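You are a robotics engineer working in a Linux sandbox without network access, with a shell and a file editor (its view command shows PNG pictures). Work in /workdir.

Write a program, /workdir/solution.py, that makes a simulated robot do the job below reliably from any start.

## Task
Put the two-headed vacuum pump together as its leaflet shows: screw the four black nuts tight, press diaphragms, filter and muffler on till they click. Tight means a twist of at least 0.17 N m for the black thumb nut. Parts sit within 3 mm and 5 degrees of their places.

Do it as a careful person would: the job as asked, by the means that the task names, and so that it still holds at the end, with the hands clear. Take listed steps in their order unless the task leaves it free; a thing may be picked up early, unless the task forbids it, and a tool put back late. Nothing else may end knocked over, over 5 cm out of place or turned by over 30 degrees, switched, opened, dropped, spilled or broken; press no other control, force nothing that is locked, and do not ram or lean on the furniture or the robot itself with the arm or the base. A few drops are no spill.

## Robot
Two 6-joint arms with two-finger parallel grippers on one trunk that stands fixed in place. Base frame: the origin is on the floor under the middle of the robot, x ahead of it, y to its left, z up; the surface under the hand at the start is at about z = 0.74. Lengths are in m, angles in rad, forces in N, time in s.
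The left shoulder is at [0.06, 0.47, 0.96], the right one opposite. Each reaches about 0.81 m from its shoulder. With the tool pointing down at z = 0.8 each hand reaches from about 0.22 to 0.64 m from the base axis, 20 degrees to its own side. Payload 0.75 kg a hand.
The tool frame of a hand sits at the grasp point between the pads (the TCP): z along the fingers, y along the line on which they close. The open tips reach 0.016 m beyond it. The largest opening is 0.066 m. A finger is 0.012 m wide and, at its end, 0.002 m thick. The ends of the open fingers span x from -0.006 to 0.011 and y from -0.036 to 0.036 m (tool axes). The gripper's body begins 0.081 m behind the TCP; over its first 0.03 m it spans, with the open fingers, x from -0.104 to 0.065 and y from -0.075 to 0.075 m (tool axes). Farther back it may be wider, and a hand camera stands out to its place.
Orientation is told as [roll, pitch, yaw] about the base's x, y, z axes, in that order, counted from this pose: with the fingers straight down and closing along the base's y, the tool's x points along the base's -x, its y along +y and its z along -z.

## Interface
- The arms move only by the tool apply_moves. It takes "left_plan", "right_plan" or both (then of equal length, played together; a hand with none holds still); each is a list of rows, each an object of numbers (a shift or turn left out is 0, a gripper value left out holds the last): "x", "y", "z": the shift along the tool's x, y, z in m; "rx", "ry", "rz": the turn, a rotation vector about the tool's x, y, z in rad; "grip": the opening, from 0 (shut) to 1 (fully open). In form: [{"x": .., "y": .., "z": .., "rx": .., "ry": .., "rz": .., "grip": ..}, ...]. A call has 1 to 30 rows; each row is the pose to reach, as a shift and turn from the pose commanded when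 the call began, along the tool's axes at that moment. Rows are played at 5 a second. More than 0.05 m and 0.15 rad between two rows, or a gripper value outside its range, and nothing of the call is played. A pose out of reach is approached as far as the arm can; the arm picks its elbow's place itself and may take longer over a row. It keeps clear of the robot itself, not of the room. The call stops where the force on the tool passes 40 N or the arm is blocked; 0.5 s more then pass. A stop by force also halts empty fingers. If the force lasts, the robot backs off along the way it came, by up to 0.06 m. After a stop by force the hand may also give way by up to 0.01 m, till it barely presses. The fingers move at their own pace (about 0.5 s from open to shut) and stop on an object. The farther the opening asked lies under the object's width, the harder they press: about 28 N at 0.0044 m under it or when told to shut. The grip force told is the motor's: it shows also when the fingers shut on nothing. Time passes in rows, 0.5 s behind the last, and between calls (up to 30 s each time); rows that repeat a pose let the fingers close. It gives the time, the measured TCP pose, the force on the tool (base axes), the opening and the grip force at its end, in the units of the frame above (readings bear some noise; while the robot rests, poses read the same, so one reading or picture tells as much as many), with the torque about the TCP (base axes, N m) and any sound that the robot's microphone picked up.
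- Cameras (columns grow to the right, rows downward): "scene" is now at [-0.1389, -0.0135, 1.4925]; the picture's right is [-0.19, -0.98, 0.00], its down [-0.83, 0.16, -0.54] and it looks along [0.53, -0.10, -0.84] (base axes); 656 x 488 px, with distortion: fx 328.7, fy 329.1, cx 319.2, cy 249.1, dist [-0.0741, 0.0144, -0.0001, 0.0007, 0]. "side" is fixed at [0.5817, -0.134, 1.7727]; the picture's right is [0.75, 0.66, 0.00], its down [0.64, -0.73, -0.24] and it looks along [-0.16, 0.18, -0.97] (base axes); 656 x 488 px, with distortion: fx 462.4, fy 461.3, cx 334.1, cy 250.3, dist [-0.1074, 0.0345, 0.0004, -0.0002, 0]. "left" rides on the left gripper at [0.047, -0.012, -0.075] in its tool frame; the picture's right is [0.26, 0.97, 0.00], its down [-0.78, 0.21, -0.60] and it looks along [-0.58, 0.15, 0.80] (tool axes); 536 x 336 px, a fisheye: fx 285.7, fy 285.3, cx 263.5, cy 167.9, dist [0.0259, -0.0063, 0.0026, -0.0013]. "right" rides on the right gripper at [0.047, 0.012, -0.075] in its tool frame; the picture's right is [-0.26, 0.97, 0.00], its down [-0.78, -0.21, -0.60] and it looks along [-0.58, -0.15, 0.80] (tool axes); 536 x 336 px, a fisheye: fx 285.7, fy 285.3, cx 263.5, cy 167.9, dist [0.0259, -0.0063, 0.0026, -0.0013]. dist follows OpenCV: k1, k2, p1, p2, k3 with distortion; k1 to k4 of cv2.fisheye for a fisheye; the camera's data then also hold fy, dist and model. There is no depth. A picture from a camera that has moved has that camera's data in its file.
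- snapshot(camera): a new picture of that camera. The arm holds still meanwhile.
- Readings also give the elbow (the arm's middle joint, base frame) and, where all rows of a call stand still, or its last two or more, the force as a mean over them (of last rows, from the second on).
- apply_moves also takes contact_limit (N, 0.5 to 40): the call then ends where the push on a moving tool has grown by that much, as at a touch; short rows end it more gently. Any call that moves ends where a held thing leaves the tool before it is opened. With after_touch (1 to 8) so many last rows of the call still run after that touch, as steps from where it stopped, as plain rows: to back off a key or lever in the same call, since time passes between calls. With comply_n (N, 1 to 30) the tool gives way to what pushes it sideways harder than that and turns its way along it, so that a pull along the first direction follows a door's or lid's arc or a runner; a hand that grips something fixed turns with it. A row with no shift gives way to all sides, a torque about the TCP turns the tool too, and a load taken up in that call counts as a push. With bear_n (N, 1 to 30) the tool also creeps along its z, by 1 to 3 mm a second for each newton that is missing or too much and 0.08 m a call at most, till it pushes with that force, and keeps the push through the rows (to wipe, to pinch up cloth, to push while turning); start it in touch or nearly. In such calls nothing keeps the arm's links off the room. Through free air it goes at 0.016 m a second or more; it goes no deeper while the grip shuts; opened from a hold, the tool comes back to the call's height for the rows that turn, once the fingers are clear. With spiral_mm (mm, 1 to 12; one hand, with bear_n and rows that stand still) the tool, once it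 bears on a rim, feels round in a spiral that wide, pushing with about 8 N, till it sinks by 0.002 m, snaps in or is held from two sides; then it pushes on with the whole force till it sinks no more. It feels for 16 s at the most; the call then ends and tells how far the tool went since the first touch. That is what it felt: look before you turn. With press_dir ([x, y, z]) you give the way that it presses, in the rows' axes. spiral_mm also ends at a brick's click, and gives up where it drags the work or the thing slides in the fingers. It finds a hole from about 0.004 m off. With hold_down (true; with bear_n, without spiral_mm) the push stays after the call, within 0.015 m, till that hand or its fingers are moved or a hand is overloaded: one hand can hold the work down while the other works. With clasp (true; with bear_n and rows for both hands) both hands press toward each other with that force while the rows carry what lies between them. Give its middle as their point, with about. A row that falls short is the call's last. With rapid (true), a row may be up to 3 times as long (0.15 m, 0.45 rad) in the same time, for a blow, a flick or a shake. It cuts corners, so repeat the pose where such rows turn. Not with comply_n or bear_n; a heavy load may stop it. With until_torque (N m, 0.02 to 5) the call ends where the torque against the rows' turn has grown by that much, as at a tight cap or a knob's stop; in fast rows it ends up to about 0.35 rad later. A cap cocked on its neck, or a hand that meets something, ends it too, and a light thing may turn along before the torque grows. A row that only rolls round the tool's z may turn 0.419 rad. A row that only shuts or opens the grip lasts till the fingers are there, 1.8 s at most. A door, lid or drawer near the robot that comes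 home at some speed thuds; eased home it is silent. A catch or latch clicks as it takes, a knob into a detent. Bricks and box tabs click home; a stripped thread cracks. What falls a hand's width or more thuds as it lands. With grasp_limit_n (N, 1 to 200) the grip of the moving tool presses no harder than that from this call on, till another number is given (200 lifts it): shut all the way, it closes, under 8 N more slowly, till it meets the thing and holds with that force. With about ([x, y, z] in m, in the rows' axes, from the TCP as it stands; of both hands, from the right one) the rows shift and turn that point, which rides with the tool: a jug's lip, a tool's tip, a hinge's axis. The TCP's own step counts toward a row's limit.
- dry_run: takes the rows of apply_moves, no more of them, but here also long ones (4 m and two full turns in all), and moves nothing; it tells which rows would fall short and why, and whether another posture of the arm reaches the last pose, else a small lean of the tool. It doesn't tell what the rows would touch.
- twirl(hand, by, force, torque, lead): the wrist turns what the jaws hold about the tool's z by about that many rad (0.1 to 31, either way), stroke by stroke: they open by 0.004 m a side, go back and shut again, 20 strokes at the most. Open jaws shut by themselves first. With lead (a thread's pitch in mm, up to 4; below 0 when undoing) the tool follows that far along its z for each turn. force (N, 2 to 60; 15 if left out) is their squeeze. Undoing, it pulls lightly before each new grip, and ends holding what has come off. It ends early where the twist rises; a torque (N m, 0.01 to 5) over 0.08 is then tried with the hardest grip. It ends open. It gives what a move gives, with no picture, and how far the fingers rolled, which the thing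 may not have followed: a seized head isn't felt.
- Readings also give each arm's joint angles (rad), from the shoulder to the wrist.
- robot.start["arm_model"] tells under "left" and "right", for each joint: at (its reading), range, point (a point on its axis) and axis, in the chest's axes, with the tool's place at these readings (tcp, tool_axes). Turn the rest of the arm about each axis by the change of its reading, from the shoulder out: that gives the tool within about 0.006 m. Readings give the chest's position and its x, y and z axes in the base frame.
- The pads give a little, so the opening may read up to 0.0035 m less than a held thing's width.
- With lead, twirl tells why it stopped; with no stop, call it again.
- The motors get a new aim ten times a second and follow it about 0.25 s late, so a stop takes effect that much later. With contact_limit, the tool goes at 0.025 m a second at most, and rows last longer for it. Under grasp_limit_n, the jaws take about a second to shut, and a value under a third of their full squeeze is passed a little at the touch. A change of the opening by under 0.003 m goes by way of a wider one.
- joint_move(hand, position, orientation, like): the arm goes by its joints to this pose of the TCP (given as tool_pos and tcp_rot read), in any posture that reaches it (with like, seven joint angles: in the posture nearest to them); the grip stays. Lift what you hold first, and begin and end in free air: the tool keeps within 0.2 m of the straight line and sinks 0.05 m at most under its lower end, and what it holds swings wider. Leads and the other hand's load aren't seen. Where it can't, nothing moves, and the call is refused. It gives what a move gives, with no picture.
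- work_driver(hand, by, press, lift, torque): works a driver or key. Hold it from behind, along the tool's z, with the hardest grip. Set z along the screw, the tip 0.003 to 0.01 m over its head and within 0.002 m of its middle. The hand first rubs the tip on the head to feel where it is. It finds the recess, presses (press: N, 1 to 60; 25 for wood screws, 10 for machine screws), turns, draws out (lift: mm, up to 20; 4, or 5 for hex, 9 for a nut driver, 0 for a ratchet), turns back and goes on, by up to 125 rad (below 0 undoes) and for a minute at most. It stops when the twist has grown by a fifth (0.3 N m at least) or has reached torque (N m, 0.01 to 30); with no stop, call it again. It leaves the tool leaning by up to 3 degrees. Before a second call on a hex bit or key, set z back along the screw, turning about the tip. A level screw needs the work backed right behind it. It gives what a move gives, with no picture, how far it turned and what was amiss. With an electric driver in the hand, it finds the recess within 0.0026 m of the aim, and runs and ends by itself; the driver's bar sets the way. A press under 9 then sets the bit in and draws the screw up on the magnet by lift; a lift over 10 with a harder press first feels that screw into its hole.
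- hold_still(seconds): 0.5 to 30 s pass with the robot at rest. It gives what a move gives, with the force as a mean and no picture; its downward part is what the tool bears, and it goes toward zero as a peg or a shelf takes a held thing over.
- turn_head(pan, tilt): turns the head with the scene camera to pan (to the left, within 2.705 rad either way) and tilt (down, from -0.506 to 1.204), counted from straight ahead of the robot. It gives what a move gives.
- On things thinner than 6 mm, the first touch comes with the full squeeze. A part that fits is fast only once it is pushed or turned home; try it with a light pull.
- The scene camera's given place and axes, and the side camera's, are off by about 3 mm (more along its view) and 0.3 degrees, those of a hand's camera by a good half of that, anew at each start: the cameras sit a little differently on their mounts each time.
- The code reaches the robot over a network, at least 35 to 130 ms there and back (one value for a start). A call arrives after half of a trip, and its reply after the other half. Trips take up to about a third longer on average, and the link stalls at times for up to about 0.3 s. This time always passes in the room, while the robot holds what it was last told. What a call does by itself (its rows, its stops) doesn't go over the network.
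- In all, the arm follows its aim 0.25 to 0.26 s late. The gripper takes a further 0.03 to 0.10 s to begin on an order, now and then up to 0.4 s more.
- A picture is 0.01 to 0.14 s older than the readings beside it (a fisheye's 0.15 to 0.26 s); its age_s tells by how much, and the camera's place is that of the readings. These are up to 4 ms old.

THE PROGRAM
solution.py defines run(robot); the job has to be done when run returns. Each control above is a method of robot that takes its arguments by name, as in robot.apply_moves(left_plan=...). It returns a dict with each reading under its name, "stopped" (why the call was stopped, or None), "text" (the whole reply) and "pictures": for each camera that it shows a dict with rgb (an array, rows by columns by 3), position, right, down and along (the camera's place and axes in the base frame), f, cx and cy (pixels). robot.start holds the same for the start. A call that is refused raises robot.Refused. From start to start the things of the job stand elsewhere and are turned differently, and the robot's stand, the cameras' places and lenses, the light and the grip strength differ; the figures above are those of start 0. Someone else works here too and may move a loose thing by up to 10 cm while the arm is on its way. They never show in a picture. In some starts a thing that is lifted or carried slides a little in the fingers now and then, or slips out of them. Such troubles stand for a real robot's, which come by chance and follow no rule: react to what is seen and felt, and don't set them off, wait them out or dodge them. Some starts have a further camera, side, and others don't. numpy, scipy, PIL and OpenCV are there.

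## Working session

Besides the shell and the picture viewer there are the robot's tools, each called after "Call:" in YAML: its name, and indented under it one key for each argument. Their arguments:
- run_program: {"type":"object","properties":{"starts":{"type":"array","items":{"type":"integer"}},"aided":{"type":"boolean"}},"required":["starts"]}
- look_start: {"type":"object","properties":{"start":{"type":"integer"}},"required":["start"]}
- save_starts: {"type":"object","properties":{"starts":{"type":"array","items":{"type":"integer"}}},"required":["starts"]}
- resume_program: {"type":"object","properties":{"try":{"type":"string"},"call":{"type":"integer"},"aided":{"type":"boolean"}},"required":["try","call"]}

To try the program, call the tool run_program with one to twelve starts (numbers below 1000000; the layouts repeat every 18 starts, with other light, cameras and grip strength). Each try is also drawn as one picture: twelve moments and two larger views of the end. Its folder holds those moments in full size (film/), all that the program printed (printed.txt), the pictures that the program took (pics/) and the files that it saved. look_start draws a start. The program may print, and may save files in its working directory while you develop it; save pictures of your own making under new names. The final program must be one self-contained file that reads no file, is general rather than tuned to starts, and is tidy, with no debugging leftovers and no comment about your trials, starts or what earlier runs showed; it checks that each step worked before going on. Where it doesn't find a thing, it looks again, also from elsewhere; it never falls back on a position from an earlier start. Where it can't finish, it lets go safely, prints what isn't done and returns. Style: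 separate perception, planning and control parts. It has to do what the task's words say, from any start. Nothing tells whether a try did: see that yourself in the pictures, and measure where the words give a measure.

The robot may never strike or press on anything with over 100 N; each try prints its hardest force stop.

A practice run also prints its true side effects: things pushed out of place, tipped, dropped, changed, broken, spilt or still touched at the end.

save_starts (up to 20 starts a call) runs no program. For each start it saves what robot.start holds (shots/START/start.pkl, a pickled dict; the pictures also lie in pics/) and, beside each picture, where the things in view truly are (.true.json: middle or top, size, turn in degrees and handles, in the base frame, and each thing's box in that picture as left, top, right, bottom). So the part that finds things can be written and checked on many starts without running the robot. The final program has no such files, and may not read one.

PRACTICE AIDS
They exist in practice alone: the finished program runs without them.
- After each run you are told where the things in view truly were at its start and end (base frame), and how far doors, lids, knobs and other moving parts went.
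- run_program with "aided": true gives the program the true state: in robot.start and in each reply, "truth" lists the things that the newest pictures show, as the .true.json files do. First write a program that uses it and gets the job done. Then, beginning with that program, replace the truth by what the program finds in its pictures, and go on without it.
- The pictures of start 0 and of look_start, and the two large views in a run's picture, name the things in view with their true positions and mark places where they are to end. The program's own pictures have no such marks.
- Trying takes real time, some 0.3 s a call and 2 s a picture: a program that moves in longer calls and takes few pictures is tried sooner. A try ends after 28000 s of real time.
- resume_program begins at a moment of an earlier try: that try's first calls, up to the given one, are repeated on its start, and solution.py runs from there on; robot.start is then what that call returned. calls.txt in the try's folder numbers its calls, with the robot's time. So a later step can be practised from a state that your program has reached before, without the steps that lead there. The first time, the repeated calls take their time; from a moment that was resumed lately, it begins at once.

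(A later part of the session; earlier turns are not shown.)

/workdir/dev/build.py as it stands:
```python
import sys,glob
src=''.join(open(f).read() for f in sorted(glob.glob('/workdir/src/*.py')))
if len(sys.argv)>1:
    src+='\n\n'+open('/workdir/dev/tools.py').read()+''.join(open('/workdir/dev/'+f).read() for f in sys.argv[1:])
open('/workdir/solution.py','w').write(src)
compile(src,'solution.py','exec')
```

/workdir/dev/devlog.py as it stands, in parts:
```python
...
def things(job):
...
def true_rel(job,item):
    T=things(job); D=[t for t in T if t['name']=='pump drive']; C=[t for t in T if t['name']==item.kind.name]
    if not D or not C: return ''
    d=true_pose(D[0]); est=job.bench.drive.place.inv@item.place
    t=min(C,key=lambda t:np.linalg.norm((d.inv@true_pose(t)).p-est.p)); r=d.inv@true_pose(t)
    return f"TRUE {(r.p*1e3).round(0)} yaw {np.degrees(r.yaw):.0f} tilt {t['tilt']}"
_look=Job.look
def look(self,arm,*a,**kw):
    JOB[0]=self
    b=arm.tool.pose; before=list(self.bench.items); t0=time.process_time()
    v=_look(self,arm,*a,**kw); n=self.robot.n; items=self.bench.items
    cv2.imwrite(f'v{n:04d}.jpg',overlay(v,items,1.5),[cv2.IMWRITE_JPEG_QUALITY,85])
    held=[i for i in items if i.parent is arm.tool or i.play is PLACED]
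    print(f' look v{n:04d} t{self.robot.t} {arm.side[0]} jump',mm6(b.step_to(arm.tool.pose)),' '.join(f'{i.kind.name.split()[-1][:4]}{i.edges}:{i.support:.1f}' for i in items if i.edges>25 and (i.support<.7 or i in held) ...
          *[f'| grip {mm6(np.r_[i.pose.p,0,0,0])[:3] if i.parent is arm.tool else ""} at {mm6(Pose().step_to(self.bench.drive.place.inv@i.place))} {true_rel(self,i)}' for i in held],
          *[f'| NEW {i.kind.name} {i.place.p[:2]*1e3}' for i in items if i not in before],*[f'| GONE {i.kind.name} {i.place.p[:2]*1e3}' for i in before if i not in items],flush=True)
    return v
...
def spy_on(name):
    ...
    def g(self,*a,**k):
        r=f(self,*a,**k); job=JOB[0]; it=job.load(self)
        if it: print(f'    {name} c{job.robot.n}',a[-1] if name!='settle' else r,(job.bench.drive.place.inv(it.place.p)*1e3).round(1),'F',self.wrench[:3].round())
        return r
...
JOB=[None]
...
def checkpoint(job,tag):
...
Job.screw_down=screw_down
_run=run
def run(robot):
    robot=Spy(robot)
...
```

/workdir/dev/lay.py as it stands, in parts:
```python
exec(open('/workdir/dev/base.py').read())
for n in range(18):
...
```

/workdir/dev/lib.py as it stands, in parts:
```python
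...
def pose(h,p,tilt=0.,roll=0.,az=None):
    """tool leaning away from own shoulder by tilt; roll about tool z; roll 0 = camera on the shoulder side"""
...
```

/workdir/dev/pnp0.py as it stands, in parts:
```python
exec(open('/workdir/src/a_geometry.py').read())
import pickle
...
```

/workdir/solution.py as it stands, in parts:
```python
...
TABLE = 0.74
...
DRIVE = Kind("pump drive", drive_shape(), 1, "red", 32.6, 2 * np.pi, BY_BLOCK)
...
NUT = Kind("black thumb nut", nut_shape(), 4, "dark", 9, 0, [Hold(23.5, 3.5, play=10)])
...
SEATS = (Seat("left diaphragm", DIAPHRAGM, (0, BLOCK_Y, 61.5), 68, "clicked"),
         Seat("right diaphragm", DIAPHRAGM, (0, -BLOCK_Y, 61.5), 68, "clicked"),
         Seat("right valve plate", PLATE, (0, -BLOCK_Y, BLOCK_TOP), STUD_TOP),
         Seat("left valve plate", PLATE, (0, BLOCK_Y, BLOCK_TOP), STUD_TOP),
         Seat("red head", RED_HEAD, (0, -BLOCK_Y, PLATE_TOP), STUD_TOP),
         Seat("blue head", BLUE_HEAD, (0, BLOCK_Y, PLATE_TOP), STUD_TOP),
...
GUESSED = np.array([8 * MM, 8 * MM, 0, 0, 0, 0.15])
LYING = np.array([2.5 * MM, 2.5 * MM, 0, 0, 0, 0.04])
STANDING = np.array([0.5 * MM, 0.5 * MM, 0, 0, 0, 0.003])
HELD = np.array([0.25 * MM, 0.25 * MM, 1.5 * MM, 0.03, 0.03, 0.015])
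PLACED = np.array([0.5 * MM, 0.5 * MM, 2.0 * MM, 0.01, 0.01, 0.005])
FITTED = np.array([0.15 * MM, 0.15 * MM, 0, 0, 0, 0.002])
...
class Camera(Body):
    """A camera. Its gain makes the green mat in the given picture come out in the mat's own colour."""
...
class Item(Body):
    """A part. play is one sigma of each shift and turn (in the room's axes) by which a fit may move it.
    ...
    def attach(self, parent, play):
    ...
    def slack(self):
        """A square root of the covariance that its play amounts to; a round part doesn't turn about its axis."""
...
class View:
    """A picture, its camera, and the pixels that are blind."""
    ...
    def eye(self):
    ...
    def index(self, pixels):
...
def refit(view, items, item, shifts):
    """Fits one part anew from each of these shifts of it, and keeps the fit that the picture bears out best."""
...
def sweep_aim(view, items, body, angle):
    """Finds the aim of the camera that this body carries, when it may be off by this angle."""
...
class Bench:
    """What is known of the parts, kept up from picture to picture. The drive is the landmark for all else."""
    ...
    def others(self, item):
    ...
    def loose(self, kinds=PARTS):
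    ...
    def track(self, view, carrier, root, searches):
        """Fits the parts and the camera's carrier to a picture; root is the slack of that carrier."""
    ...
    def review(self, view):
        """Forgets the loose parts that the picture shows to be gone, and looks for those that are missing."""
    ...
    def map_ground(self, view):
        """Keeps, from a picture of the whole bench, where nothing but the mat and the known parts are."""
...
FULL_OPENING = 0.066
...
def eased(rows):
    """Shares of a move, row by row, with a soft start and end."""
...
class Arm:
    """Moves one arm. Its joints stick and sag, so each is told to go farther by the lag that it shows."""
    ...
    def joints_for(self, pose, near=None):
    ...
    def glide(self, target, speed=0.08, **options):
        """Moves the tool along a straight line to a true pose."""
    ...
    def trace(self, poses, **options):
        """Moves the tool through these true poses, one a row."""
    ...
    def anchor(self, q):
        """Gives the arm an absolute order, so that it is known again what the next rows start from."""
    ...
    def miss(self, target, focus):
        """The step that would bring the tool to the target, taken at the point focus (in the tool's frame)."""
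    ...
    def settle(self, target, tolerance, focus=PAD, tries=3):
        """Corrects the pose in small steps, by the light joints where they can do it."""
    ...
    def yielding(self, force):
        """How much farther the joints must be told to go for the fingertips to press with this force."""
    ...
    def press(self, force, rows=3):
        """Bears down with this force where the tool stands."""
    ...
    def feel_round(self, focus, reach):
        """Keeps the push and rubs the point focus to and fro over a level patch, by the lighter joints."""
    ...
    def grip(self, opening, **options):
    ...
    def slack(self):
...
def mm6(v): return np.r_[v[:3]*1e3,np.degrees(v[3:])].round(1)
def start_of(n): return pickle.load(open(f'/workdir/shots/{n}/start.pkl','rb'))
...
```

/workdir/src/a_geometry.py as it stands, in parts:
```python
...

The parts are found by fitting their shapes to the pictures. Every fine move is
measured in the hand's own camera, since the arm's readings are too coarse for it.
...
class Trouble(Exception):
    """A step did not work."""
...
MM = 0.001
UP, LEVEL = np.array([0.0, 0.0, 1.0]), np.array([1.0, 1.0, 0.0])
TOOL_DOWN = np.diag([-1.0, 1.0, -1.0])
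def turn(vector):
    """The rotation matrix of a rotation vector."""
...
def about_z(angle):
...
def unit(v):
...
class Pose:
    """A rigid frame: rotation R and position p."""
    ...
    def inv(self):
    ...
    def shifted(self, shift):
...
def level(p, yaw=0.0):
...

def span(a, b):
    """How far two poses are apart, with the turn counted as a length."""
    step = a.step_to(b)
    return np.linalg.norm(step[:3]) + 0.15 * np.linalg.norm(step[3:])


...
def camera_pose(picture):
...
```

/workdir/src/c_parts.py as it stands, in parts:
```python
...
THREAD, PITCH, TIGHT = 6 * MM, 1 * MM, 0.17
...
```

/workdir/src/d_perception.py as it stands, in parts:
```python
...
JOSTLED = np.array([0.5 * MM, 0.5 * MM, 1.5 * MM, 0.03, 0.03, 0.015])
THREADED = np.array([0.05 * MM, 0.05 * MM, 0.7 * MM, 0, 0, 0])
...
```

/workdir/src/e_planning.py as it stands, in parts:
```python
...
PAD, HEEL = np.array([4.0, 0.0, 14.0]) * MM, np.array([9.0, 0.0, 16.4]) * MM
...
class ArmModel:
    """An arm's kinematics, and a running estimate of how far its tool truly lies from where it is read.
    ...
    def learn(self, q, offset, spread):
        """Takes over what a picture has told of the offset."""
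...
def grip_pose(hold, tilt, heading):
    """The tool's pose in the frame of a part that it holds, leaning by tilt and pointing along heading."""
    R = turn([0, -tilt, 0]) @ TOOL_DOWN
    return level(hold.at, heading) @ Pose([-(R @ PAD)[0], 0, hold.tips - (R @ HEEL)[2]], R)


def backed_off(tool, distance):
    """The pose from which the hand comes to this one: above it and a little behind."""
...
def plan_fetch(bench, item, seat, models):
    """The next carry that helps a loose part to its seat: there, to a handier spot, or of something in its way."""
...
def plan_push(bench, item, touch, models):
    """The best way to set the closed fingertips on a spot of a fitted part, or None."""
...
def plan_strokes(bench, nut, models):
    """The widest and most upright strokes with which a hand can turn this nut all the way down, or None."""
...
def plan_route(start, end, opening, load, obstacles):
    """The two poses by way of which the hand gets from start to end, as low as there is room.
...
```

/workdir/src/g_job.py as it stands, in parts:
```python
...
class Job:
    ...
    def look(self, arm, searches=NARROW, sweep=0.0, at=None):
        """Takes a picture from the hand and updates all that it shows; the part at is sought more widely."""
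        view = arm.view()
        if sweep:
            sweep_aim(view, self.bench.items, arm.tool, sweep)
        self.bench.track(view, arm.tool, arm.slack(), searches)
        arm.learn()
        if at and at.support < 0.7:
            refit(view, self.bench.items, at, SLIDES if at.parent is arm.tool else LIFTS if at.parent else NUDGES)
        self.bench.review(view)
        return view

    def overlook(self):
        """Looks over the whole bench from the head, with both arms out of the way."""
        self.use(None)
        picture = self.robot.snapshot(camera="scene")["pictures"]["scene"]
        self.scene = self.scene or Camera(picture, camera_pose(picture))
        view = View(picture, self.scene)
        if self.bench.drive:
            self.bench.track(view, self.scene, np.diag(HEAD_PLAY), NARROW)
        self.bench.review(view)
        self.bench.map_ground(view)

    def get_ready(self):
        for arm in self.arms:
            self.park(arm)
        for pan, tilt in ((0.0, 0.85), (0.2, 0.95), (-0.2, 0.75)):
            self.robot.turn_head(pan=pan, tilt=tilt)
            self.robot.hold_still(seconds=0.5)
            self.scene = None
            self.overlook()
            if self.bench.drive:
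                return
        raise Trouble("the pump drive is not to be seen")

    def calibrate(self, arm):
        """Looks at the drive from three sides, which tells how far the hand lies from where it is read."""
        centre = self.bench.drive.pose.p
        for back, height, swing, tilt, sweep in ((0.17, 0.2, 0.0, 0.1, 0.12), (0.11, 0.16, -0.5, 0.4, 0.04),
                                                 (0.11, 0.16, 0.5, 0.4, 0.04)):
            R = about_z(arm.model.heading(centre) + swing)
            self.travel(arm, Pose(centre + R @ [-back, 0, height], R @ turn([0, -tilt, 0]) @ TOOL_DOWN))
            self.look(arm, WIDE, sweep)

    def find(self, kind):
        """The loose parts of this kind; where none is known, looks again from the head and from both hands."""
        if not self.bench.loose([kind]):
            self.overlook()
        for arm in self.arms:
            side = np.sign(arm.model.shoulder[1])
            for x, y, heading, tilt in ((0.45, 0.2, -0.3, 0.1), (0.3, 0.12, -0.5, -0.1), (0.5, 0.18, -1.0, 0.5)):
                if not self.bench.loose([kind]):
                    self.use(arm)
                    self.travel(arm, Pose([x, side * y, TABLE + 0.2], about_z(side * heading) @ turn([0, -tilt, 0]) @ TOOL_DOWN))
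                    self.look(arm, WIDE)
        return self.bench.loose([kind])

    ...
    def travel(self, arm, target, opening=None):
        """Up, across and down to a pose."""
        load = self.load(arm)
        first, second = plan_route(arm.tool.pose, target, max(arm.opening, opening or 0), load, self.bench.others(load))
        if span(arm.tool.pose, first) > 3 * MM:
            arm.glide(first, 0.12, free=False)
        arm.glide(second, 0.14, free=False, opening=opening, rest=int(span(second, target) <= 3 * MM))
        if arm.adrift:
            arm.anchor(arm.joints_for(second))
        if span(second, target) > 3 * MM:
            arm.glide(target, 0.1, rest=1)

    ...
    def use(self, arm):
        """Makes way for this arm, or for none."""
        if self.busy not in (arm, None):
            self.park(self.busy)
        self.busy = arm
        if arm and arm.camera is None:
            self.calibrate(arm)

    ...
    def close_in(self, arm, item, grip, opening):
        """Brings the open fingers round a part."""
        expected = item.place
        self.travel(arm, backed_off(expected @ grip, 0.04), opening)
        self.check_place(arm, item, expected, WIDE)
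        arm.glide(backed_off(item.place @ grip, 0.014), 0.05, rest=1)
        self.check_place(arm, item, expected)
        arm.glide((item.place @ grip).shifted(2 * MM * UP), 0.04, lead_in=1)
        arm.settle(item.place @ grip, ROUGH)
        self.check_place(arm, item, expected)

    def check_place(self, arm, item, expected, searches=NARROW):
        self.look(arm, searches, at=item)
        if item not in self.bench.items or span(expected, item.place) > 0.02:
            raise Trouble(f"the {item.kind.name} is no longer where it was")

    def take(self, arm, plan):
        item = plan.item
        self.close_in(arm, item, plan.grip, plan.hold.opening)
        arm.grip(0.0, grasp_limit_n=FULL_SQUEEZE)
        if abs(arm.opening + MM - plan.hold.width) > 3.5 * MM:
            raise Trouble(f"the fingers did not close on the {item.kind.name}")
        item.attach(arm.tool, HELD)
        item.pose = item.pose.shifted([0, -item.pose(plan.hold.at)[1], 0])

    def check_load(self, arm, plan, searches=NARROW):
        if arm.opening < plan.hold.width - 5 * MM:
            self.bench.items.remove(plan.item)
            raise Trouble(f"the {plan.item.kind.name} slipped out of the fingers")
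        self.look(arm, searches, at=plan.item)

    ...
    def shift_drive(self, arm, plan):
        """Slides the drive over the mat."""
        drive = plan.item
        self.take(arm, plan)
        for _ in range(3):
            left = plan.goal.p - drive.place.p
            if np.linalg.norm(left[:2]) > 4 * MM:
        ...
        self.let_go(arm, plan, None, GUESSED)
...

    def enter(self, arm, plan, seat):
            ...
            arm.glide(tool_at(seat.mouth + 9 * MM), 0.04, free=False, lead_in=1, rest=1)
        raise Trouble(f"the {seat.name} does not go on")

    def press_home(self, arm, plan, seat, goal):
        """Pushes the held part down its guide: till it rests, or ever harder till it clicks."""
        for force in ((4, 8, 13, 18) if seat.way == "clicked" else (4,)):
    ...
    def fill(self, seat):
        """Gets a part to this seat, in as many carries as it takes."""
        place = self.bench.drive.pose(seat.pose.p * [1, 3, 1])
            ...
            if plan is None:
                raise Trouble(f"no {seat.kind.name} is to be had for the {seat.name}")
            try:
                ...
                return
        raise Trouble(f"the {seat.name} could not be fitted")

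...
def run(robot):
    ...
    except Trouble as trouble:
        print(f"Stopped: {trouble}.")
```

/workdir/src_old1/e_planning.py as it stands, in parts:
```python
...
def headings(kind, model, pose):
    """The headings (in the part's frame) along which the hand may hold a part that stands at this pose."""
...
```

View /workdir/dev/out/a.png

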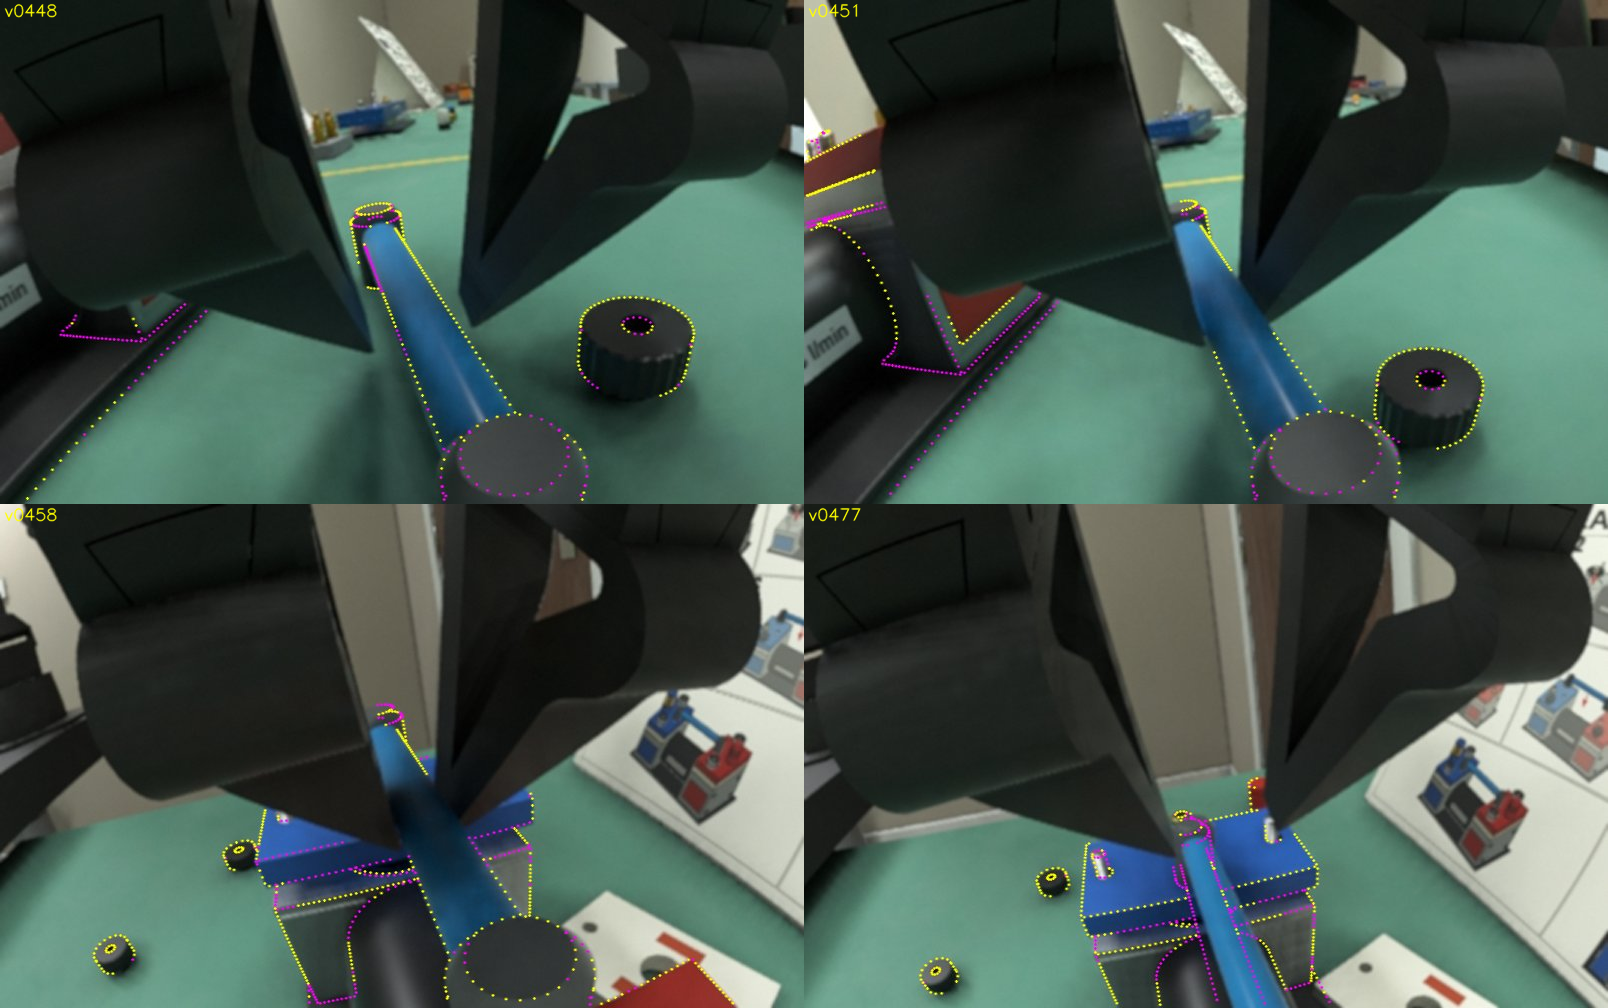

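```bash
cd /workdir; cat > src/g_handling.py <<'EOF'


ROUGH = np.array([1.5 * MM, 1.5 * MM, 1.5 * MM, 0.03, 0.03, 0.03])
CENTRED = np.array([0.7 * MM, 0.7 * MM, 1.5 * MM, 0.03, 0.03, 0.03])
FINE = np.array([0.6 * MM, 0.6 * MM, 2.0 * MM, 0.025, 0.025, 0.01])
HEAD_PLAY = np.array([10 * MM] * 3 + [0.015] * 3)
WIDE, NARROW = (10, 6, 3, 2), (5, 3, 2)
SLIDES = np.outer([0, -3, -6, -9, -12, -16, 3], np.eye(6)[2]) * MM
LIFTS = np.outer([0, 3, 6, 10, 15, 20], np.eye(6)[2]) * MM
NUDGES = np.pad([[0, 0], [4, 0], [-4, 0], [0, 4], [0, -4]], ((0, 0), (0, 4))) * MM


class Handler:
    """Looks, gets about, and takes parts up and puts them down, with one arm at a time."""

    def __init__(self, robot):
        self.robot, self.bench = robot, Bench()
        self.arms = [Arm(robot, side) for side in ("left", "right")]
        self.models = [arm.model for arm in self.arms]
        self.busy, self.scene = None, None

    def look(self, arm, searches=NARROW, sweep=0.0, at=None):
        """Takes a picture from the hand and updates all that it shows; the part at is sought more widely."""
        view = arm.view()
        if sweep:
            sweep_aim(view, self.bench.items, arm.tool, sweep)
        self.bench.track(view, arm.tool, arm.slack(), searches)
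        arm.learn()
        if at and at.support < 0.7:
            refit(view, self.bench.items, at, SLIDES if at.parent is arm.tool else LIFTS if at.parent else NUDGES)
        self.bench.review(view)
        return view

    def overlook(self):
        """Looks over the whole bench from the head, with both arms out of the way."""
        self.use(None)
        picture = self.robot.snapshot(camera="scene")["pictures"]["scene"]
        self.scene = self.scene or Camera(picture, camera_pose(picture))
        view = View(picture, self.scene)
        if self.bench.drive:
            self.bench.track(view, self.scene, np.diag(HEAD_PLAY), NARROW)
        self.bench.review(view)
        self.bench.map_ground(view)

    def get_ready(self):
        for arm in self.arms:
            self.park(arm)
        for pan, tilt in ((0.0, 0.85), (0.2, 0.95), (-0.2, 0.75)):
            self.robot.turn_head(pan=pan, tilt=tilt)
            self.robot.hold_still(seconds=0.5)
            self.scene = None
            self.overlook()
            if self.bench.drive:
                return
        raise Trouble("the pump drive is not to be seen")

    def calibrate(self, arm):
        """Looks at the drive from three sides, which tells how far the hand lies from where it is read."""
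        centre = self.bench.drive.pose.p
        for back, height, swing, tilt, sweep in ((0.17, 0.2, 0.0, 0.1, 0.12), (0.11, 0.16, -0.5, 0.4, 0.04),
                                                 (0.11, 0.16, 0.5, 0.4, 0.04)):
            heading = arm.model.heading(centre) + swing
            self.travel(arm, leaning(level(centre, heading)([-back, 0, height]), heading, tilt))
            self.look(arm, WIDE, sweep)

    def find(self, kind):
        """The loose parts of this kind; where none is known, looks again from the head and from both hands."""
        if not self.bench.loose([kind]):
            self.overlook()
        for arm, side in zip(self.arms, (1, -1)):
            for x, y, heading, tilt in ((0.45, 0.2, -0.3, 0.1), (0.3, 0.12, -0.5, -0.1), (0.5, 0.18, -1.0, 0.5)):
                if not self.bench.loose([kind]):
                    self.use(arm)
                    self.travel(arm, leaning([x, side * y, TABLE + 0.2], side * heading, tilt))
                    self.look(arm, WIDE)
        return self.bench.loose([kind])

    def load(self, arm):
        return next((item for item in self.bench.items if item.parent is arm.tool), None)

    def travel(self, arm, target, opening=None):
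        """Up, across and down to a pose."""
        load = self.load(arm)
        first, second = plan_route(arm.tool.pose, target, max(arm.opening, opening or 0), load, self.bench.others(load))
        direct = span(second, target) <= 3 * MM
        clear = span(arm.tool.pose, first) <= 3 * MM or arm.glide(first, 0.12, free=False)
        clear = clear and arm.glide(second, 0.14, free=False, opening=opening, rest=int(direct))
        if clear and arm.adrift:
            arm.anchor(arm.joints_for(second))
        if not (clear and (direct or arm.glide(target, 0.1, rest=1))):
            raise Trouble("the hand was stopped on its way")

    def park(self, arm):
        if arm.tool.pose.p[2] < TABLE + 0.16:
            arm.glide(backed_off(arm.tool.pose, TABLE + 0.17 - arm.tool.pose.p[2]), 0.12, free=False)
        arm.swing(Pose([0.3, np.sign(arm.model.shoulder[1]) * 0.34, TABLE + 0.26], TOOL_DOWN), opening=FULL_OPENING)

    def use(self, arm):
        """Makes way for this arm, or for none."""
        if self.busy not in (arm, None):
            self.park(self.busy)
        self.busy = arm
        if arm and arm.camera is None:
            self.calibrate(arm)

    def arm_for(self, plan):
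        self.use(self.arms[self.models.index(plan.model)])
        return self.busy

    def check_place(self, arm, item, expected, searches=NARROW):
        self.look(arm, searches, at=item)
        if item not in self.bench.items or span(expected, item.place) > 0.02:
            raise Trouble(f"the {item.kind.name} is no longer where it was")

    def close_in(self, arm, item, grip, opening):
        """Brings the open fingers round a part."""
        expected = item.place
        self.travel(arm, backed_off(expected @ grip, 0.04), opening)
        self.check_place(arm, item, expected, WIDE)
        arm.glide(backed_off(item.place @ grip, 0.014), 0.05, rest=1)
        self.check_place(arm, item, expected)
        arm.glide((item.place @ grip).shifted(2 * MM * UP), 0.04, lead_in=1)
        arm.settle(item.place @ grip, ROUGH)
        self.check_place(arm, item, expected)
        arm.settle(item.place @ grip, CENTRED, tries=2)

    def take(self, arm, plan):
        item = plan.item
        self.close_in(arm, item, plan.grip, plan.hold.opening)
        arm.grip(0.0)
        if abs(arm.opening + MM - plan.hold.width) > 3.5 * MM:
            raise Trouble(f"the fingers did not close on the {item.kind.name}")
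        item.attach(arm.tool, HELD)
        item.pose = item.pose.shifted([0, -item.pose(plan.hold.at)[1], 0])

    def check_load(self, arm, plan, searches=NARROW):
        if arm.opening < plan.hold.width - 5 * MM:
            self.bench.items.remove(plan.item)
            raise Trouble(f"the {plan.item.kind.name} slipped out of the fingers")
        self.look(arm, searches, at=plan.item)

    def let_go(self, arm, plan, parent, play, push=0.0):
        arm.press(push, 2)
        arm.grip(plan.hold.opening)
        plan.item.attach(parent, play)

    def back_off(self, arm, item):
        arm.glide(backed_off(arm.tool.pose, 0.04), 0.07, free=False, lead_in=1, rest=1)
        self.look(arm, at=item)

    def lay_down(self, arm, plan, goal):
        item = plan.item
        self.travel(arm, goal.shifted(0.015 * UP) @ item.pose.inv)
        self.check_load(arm, plan, WIDE)
        arm.glide(goal.shifted(-2 * MM * UP) @ item.pose.inv, 0.04, free=False, lead_in=1, rest=1)
        self.let_go(arm, plan, None, LYING)
        item.pose = level([*item.pose.p[:2], TABLE], item.pose.yaw)
        self.back_off(arm, item)

    def shift_drive(self, arm, plan):
        """Slides the drive over the mat."""
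        drive = plan.item
        self.take(arm, plan)
        for _ in range(3):
            left = (plan.goal.p - drive.place.p) * LEVEL
            if np.linalg.norm(left) > 4 * MM:
                arm.glide(arm.tool.pose.shifted(left), 0.03, free=False, lead_in=1, rest=1,
                          push=arm.yielding(8 * unit(left)))
        self.let_go(arm, plan, None, GUESSED)
        drive.pose = level([*drive.pose.p[:2], TABLE], drive.pose.yaw)
        self.back_off(arm, drive)
        drive.play = STANDING

    def free_hand(self, plan):
        """After a step that failed: puts back what the hand holds, and draws it away."""
        arm = self.busy
        if self.load(arm):
            self.lay_down(arm, plan, plan.origin)
        else:
            arm.grip(max(arm.opening, plan.hold.opening))
            arm.glide(backed_off(arm.tool.pose, 0.03), 0.07, free=False, lead_in=1, rest=1)
            self.look(arm, WIDE)
EOF
git mv -k src/g_job.py src/h_job.py 2>/dev/null || mv src/g_job.py src/h_job.py
cat > src/h_job.py <<'EOF'


# ======================================================================
# The job
# ======================================================================

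LIGHT_GRIP = 22 * MM
CLICK_FORCES = (4, 8, 13, 18)


class Job(Handler):
    """Fits the parts in the leaflet's order. filled holds the part at each seat, done the seats that are finished."""

    def __init__(self, robot):
        super().__init__(robot)
        self.filled, self.done, self.plan = {}, [], None

    def enter(self, arm, plan, seat):
        """Brings the held part over what guides it, and lowers it till it is caught there. Returns where it belongs."""
        item, yaw = plan.item, plan.goal.yaw - self.bench.drive.pose.yaw

        def goal():
            return self.bench.drive.pose @ seat.pose @ level((0, 0, 0), yaw)

        def tool_at(height):
            return goal().shifted(height * UP) @ item.pose.inv

        def caught():
            return arm.clicked or item.place.p[2] - goal().p[2] < seat.mouth - 2.5 * MM

        self.travel(arm, tool_at(seat.mouth + 0.016))
        for _ in range(4):
            self.check_load(arm, plan)
            item.play = HELD
            arm.glide(tool_at(seat.mouth + 4 * MM), 0.03, lead_in=1, rest=1)
            self.check_load(arm, plan, (4, 2))
            arm.settle(tool_at(seat.mouth + 3 * MM), FINE, item.pose.p)
            arm.glide(tool_at(seat.mouth - 2.5 * MM), 0.015, free=False, lead_in=1)
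            arm.press(3)
            for reach in (1.5 * MM, 3 * MM):
                if not caught():
                    arm.feel_round(item.pose.p, goal().p, reach)
            if caught():
                return goal()
            arm.press(0, 2)
            arm.glide(tool_at(seat.mouth + 9 * MM), 0.04, free=False, lead_in=1, rest=1)
            item.play = JOSTLED
        raise Trouble(f"the {seat.name} does not go on")

    def press_home(self, arm, item, seat, goal):
        """Pushes the held part down its guide: till it rests, or ever harder till it clicks."""
        def home():
            return arm.clicked if seat.way == "clicked" else item.place.p[2] - goal.p[2] < 2 * MM

        for force in CLICK_FORCES if seat.way == "clicked" else (4, 7):
            if not home():
                arm.glide(goal @ item.pose.inv, 0.03, free=False, rest=1, push=arm.yielding(-force * UP))
        if not home():
            arm.press(6)
            arm.feel_round(item.pose.p, goal.p, 1.5 * MM)

    def mount(self, arm, plan, seat):
        item, arm.sounds = plan.item, ""
        goal = self.enter(arm, plan, seat)
        if seat.way == "screwed":
            goal = goal.shifted(THREAD * UP)
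        else:
            self.press_home(arm, item, seat, goal)
        self.let_go(arm, plan, self.bench.drive, PLACED, 1.5)
        item.pose, self.filled[seat] = self.bench.drive.pose.inv @ goal, item
        self.back_off(arm, item)

    def fill(self, seat):
        """Gets a part to this seat, in as many carries as it takes."""
        place = self.bench.drive.pose(seat.pose.p * [1, 3, 1])
        for _ in range(10):
            parts = sorted(self.find(seat.kind), key=lambda item: np.linalg.norm(item.place.p - place))
            plan = next(filter(None, (plan_fetch(self.bench, item, seat, self.models) for item in parts)), None)
            if plan is None:
                raise Trouble(f"no {seat.kind.name} is to be had for the {seat.name}")
            try:
                self.carry_out(plan, seat)
            except Trouble as trouble:
                print(f"{seat.name}: {trouble}; trying again")
                self.free_hand(plan)
            if seat in self.filled:
                return
        raise Trouble(f"the {seat.name} could not be fitted")

    def carry_out(self, plan, seat):
        arm, self.plan = self.arm_for(plan), plan
        if plan.item is self.bench.drive:
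            return self.shift_drive(arm, plan)
        self.take(arm, plan)
        arm.glide(arm.tool.pose.shifted(0.015 * UP), 0.06, lead_in=1, rest=1)
        self.check_load(arm, plan)
        if plan.is_relay:
            self.lay_down(arm, plan, plan.goal)
        else:
            self.mount(arm, plan, seat)

    def push_on(self, seat, touch):
        """Pushes a part down with the closed fingertips. Returns whether they find it at its seat."""
        item = self.filled[seat]
        plan = plan_push(self.bench, item, touch, self.models)
        if plan is None:
            return False
        arm = self.arm_for(plan)
        arm.sounds = ""

        def tool_at(height):
            return level([*item.place.p[:2], TABLE + seat.pose.p[2] + height], item.place.yaw) @ plan.grip

        def home():
            return arm.clicked if seat.way == "clicked" else arm.tool.pose.p[2] - tool_at(0).p[2] < 1.5 * MM

        self.travel(arm, tool_at(seat.mouth + 0.01), 0.0)
        self.look(arm, at=item)
        arm.glide(tool_at(0), 0.02, free=False, lead_in=1)
        for force in CLICK_FORCES if seat.way == "clicked" else (4, 7):
            if force == 4 or not home():
                arm.press(force)
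            if force < 10 and not home():
                arm.feel_round(PAD, tool_at(0)(PAD), 1.5 * MM)
        seated = home()
        self.back_off(arm, item)
        return seated

    def secure(self, seat):
        """Checks that a part which was laid or pressed on is at its seat, and else pushes it there."""
        item = self.filled[seat]
        seen = item.support > 0.6 and item.pose.p[2] - seat.pose.p[2] < 1.8 * MM and item.pose.lean < 0.04
        if self.busy.clicked if seat.way == "clicked" else seen:
            return
        for _ in range(2):
            if all([self.push_on(seat, touch) for touch in item.kind.touches]):
                return
        raise Trouble(f"the {seat.name} does not sit")

    def stroke(self, arm, strokes, nut, headings, grip, pace):
        """Swings the open fingers back round the nut, shuts them to grip and turns; headings are of these three stops."""
        back, on = [list(a + (b - a) * eased(int(abs(b - a) / step) + 2))
                    for a, b, step in zip(headings, headings[1:], (0.39, pace))]
        free, holding = [headings[0]] + back, [headings[1]] * (1 if grip else 4) + on
        done = arm.trace([strokes.tool_at(nut, heading) for heading in free + holding], free=False, rapid=True,
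                         opening=[NUT.holds[0].opening] * len(free) + [grip] * len(holding),
                         push=np.outer([0] * (len(free + holding) - len(on)) + [1] * len(on), arm.yielding(-1.5 * UP)))
        if not done:
            raise Trouble("the hand was stopped in turning a nut")

    def screw_down(self, seat):
        """Spins a nut down with a light grip, then turns it with the hardest till the fingers slip round it."""
        nut = self.filled[seat]
        strokes = plan_strokes(self.bench, nut, self.models)
        if strokes is None:
            raise Trouble(f"there is no room to turn the {seat.name}")
        arm, first, last, nut.play = self.arm_for(strokes), strokes.first, strokes.last, THREADED
        self.close_in(arm, nut, nut.place.inv @ strokes.tool_at(nut, first), NUT.holds[0].opening)
        for count in range(int(2 * np.pi * THREAD / PITCH / (0.93 * (first - last))) + 1):
            self.stroke(arm, strokes, nut, (last if count else first, first, last), LIGHT_GRIP, 0.3)
            if count % 5 == 0:
                self.look(arm)
        middle, swing, twists = (first + last) / 2, min((first - last) / 2, 0.5), [0.0]
        while len(twists) < 40 and sorted(twists[-3:])[len(twists[-3:]) // 2] < TIGHT or len(twists) < 4:
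            self.look(arm)
            self.stroke(arm, strokes, nut, (last, middle + swing, middle - swing), 0.0, 0.1)
            last = middle - swing
            twists.append(arm.twist)
        arm.grip(NUT.holds[0].opening)
        self.back_off(arm, nut)
        if np.median(twists[-3:]) < TIGHT or nut.pose.p[2] - seat.pose.p[2] > 2.5 * MM:
            raise Trouble(f"the {seat.name} does not get tight")

    def assemble(self):
        if self.scene is None:
            self.get_ready()
        for seat in SEATS:
            if seat not in self.filled:
                self.fill(seat)
            if seat not in self.done:
                if seat.way == "screwed":
                    self.screw_down(seat)
                else:
                    self.secure(seat)
                self.filled[seat].play = FITTED
                self.done.append(seat)
        self.use(None)

    def give_up(self):
        """Puts down what is held, as far as that can be done, and clears the hands."""
        for step in (lambda: self.busy and self.free_hand(self.plan), lambda: self.use(None)):
            try:
                step()
            except (Trouble, self.robot.Refused) as trouble:
                print(f"While letting go: {trouble}.")


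def run(robot):
    job = Job(robot)
    try:
        job.assemble()
    except (Trouble, robot.Refused) as trouble:
        print(f"Stopped: {trouble}.")
        job.give_up()
    left = [seat.name for seat in SEATS if seat not in job.done]
    print("Not done: " + ", ".join(left) + "." if left else "The pump is put together.")
EOF
python3 - <<'EOF'
def sub(f,a,b,n=1):
    s=open(f).read(); assert s.count(a)>=1,(f,a); open(f,'w').write(s.replace(a,b,n))
sub('/workdir/src/a_geometry.py','''def span(a, b):''','''def leaning(p, heading, tilt):
    """A tool at p that points down, and by tilt towards heading."""
    return Pose(p, about_z(heading) @ turn([0, -tilt, 0]) @ TOOL_DOWN)


def span(a, b):''')
sub('/workdir/src/e_planning.py','R = turn([0, -tilt, 0]) @ TOOL_DOWN\n','R = leaning((0, 0, 0), 0.0, tilt).R\n')
L='/workdir/dev/devlog.py'
sub(L,'''tilt {t['tilt']}"''','''tilt {t['tilt']} h{(t['foot_top_z'][1]-t['foot_top_z'][0])*1e3:.0f}"''')
sub(L,'if i.parent is arm.tool or i.play is PLACED]','if i.parent is arm.tool or i.play is PLACED or i.play is THREADED]')
sub(L,'''self,*a,**k); job=JOB[0]; it=job.load(self)
        if it: print(f'    {name} c{job.robot.n}',a[-1] if name!='settle' else r,(job.bench.drive.place.inv(it.place.p)*1e3).round(1),'F',self.wrench[:3].round())''',
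'''self,*a,**k); job=JOB[0]; it=job.load(self)
        if it or name!='settle': print(f'    {name} c{job.robot.n}',(a[-1] if name=='feel_round' else a[0]) if name!='settle' else r,(job.bench.drive.place.inv(it.place.p if it else self.tool.pose(HEEL))*1e3).round(1),'F',self.wrench[:3].round())''')
sub(L,'_run=run\n','''_secure=Job.secure
def secure(self,seat):
    checkpoint(self,'secure '+seat.name); return _secure(self,seat)
Job.secure=secure
_push=Job.push_on
def push_on(self,seat,touch):
    print('PUSH_ON',seat.name,touch.at); r=_push(self,seat,touch); print('PUSH_ON ->',r); return r
Job.push_on=push_on
_stroke=Job.stroke
def stroke(self,arm,strokes,nut,H,grip,pace):
    _stroke(self,arm,strokes,nut,H,grip,pace)
    T=things(self); C=[t for t in T if 'nut' in t['name']]
    t=min(C,key=lambda t:np.linalg.norm(np.array(t['centre'])-nut.place.p)) if C else None
    print(f'  stroke c{self.robot.n} {arm.side[0]} {np.degrees(H[1]-H[2]):.0f} tilt{180-np.degrees(strokes.grip.lean):.0f} g{grip*1e3:.0f} w{arm.opening*1e3:.1f} sq{arm.squeeze} twist {arm.twist:.2f} miss',mm6(arm.miss(strokes.tool_at(nut,H[2]),PAD))[:3],t and (t['foot_top_z'][0],t['yaw'],t['tilt']),flush=True)
Job.stroke=stroke
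_run=run
''')
EOF
cat dev/base.py; python3 dev/build.py devlog.py && wc -l solution.py; python3 - <<'EOF'
exec(open('/workdir/dev/base.py').read())
import time
S=start_of(1); models=[ArmModel(S,s) for s in ('left','right')]
b=Bench(); b.drive=Item(DRIVE,level([.54,-.025,TABLE])); b.items=[b.drive]
for seat in SEATS:
    it=Item(seat.kind,seat.pose.shifted(THREAD*UP*(seat.way=='screwed'))); it.parent=b.drive; b.items.append(it); t=time.time()
    if seat.way=='screwed':
        s=plan_strokes(b,it,models); print(seat.name,'LR'[models.index(s.model)],np.degrees([s.first,s.last,s.first-s.last,np.pi-s.grip.lean]),time.time()-t); it.pose=seat.pose
    else:
        for touch in seat.kind.touches:
            p=plan_push(b,it,touch,models); print(seat.name,p and ('LR'[models.index(p.model)],round(p.cost,1),np.degrees(np.pi-p.grip.lean)),time.time()-t)
EOF
```

```text
import glob,pickle,sys,json,time,os
sys.path.insert(0,'/workdir/dev')
for _f in sorted(glob.glob('/workdir/src/*.py')): exec(compile(open(_f).read(),_f,'exec'))
exec(compile(open('/workdir/dev/tools.py').read(),'tools.py','exec'))
2012 solution.py
left diaphragm ('L', np.float64(10.0), np.float64(19.99999999999998)) 0.27203845977783203
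right diaphragm ('R', np.float64(8.7), np.float64(11.999999999999966)) 0.22365236282348633
right valve plate ('R', np.float64(11.0), np.float64(19.99999999999998)) 0.26476216316223145
right valve plate ('R', np.float64(18.2), np.float64(15.999999999999996)) 0.9350521564483643
left valve plate ('L', np.float64(12.1), np.float64(27.99999999999999)) 0.2754395008087158
left valve plate ('L', np.float64(18.7), np.float64(27.99999999999999)) 1.0149071216583252
red head ('R', np.float64(10.3), np.float64(19.99999999999998)) 0.2895050048828125
red head ('R', np.float64(10.1), np.float64(11.999999999999966)) 0.5557324886322021
blue head ('L', np.float64(12.0), np.float64(27.99999999999999)) 0.21187210083007812
blue head ('L', np.float64(11.3), np.float64(19.99999999999998)) 0.5559966564178467
far left nut L [ -3.24 -75.24  72.    32.  ] 0.8954002857208252
near left nut L [ 12.01 -99.99 112.    16.  ] 2.5806868076324463
far right nut R [79.8 -8.2 88.  24. ] 1.5974693298339844
near right nut R [112.44 -31.56 144.     8.  ] 2.6733973026275635
link pipe ('R', np.float64(9.3), np.float64(15.999999999999996)) 0.26084065437316895
link pipe ('L', np.float64(11.2), np.float64(24.000000000000007)) 0.4891350269317627
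inlet filter ('L', np.float64(10.0), np.float64(19.99999999999998)) 0.23841047286987305
exhaust muffler ('R', np.float64(8.7), np.float64(11.999999999999966)) 0.265822172164917
```

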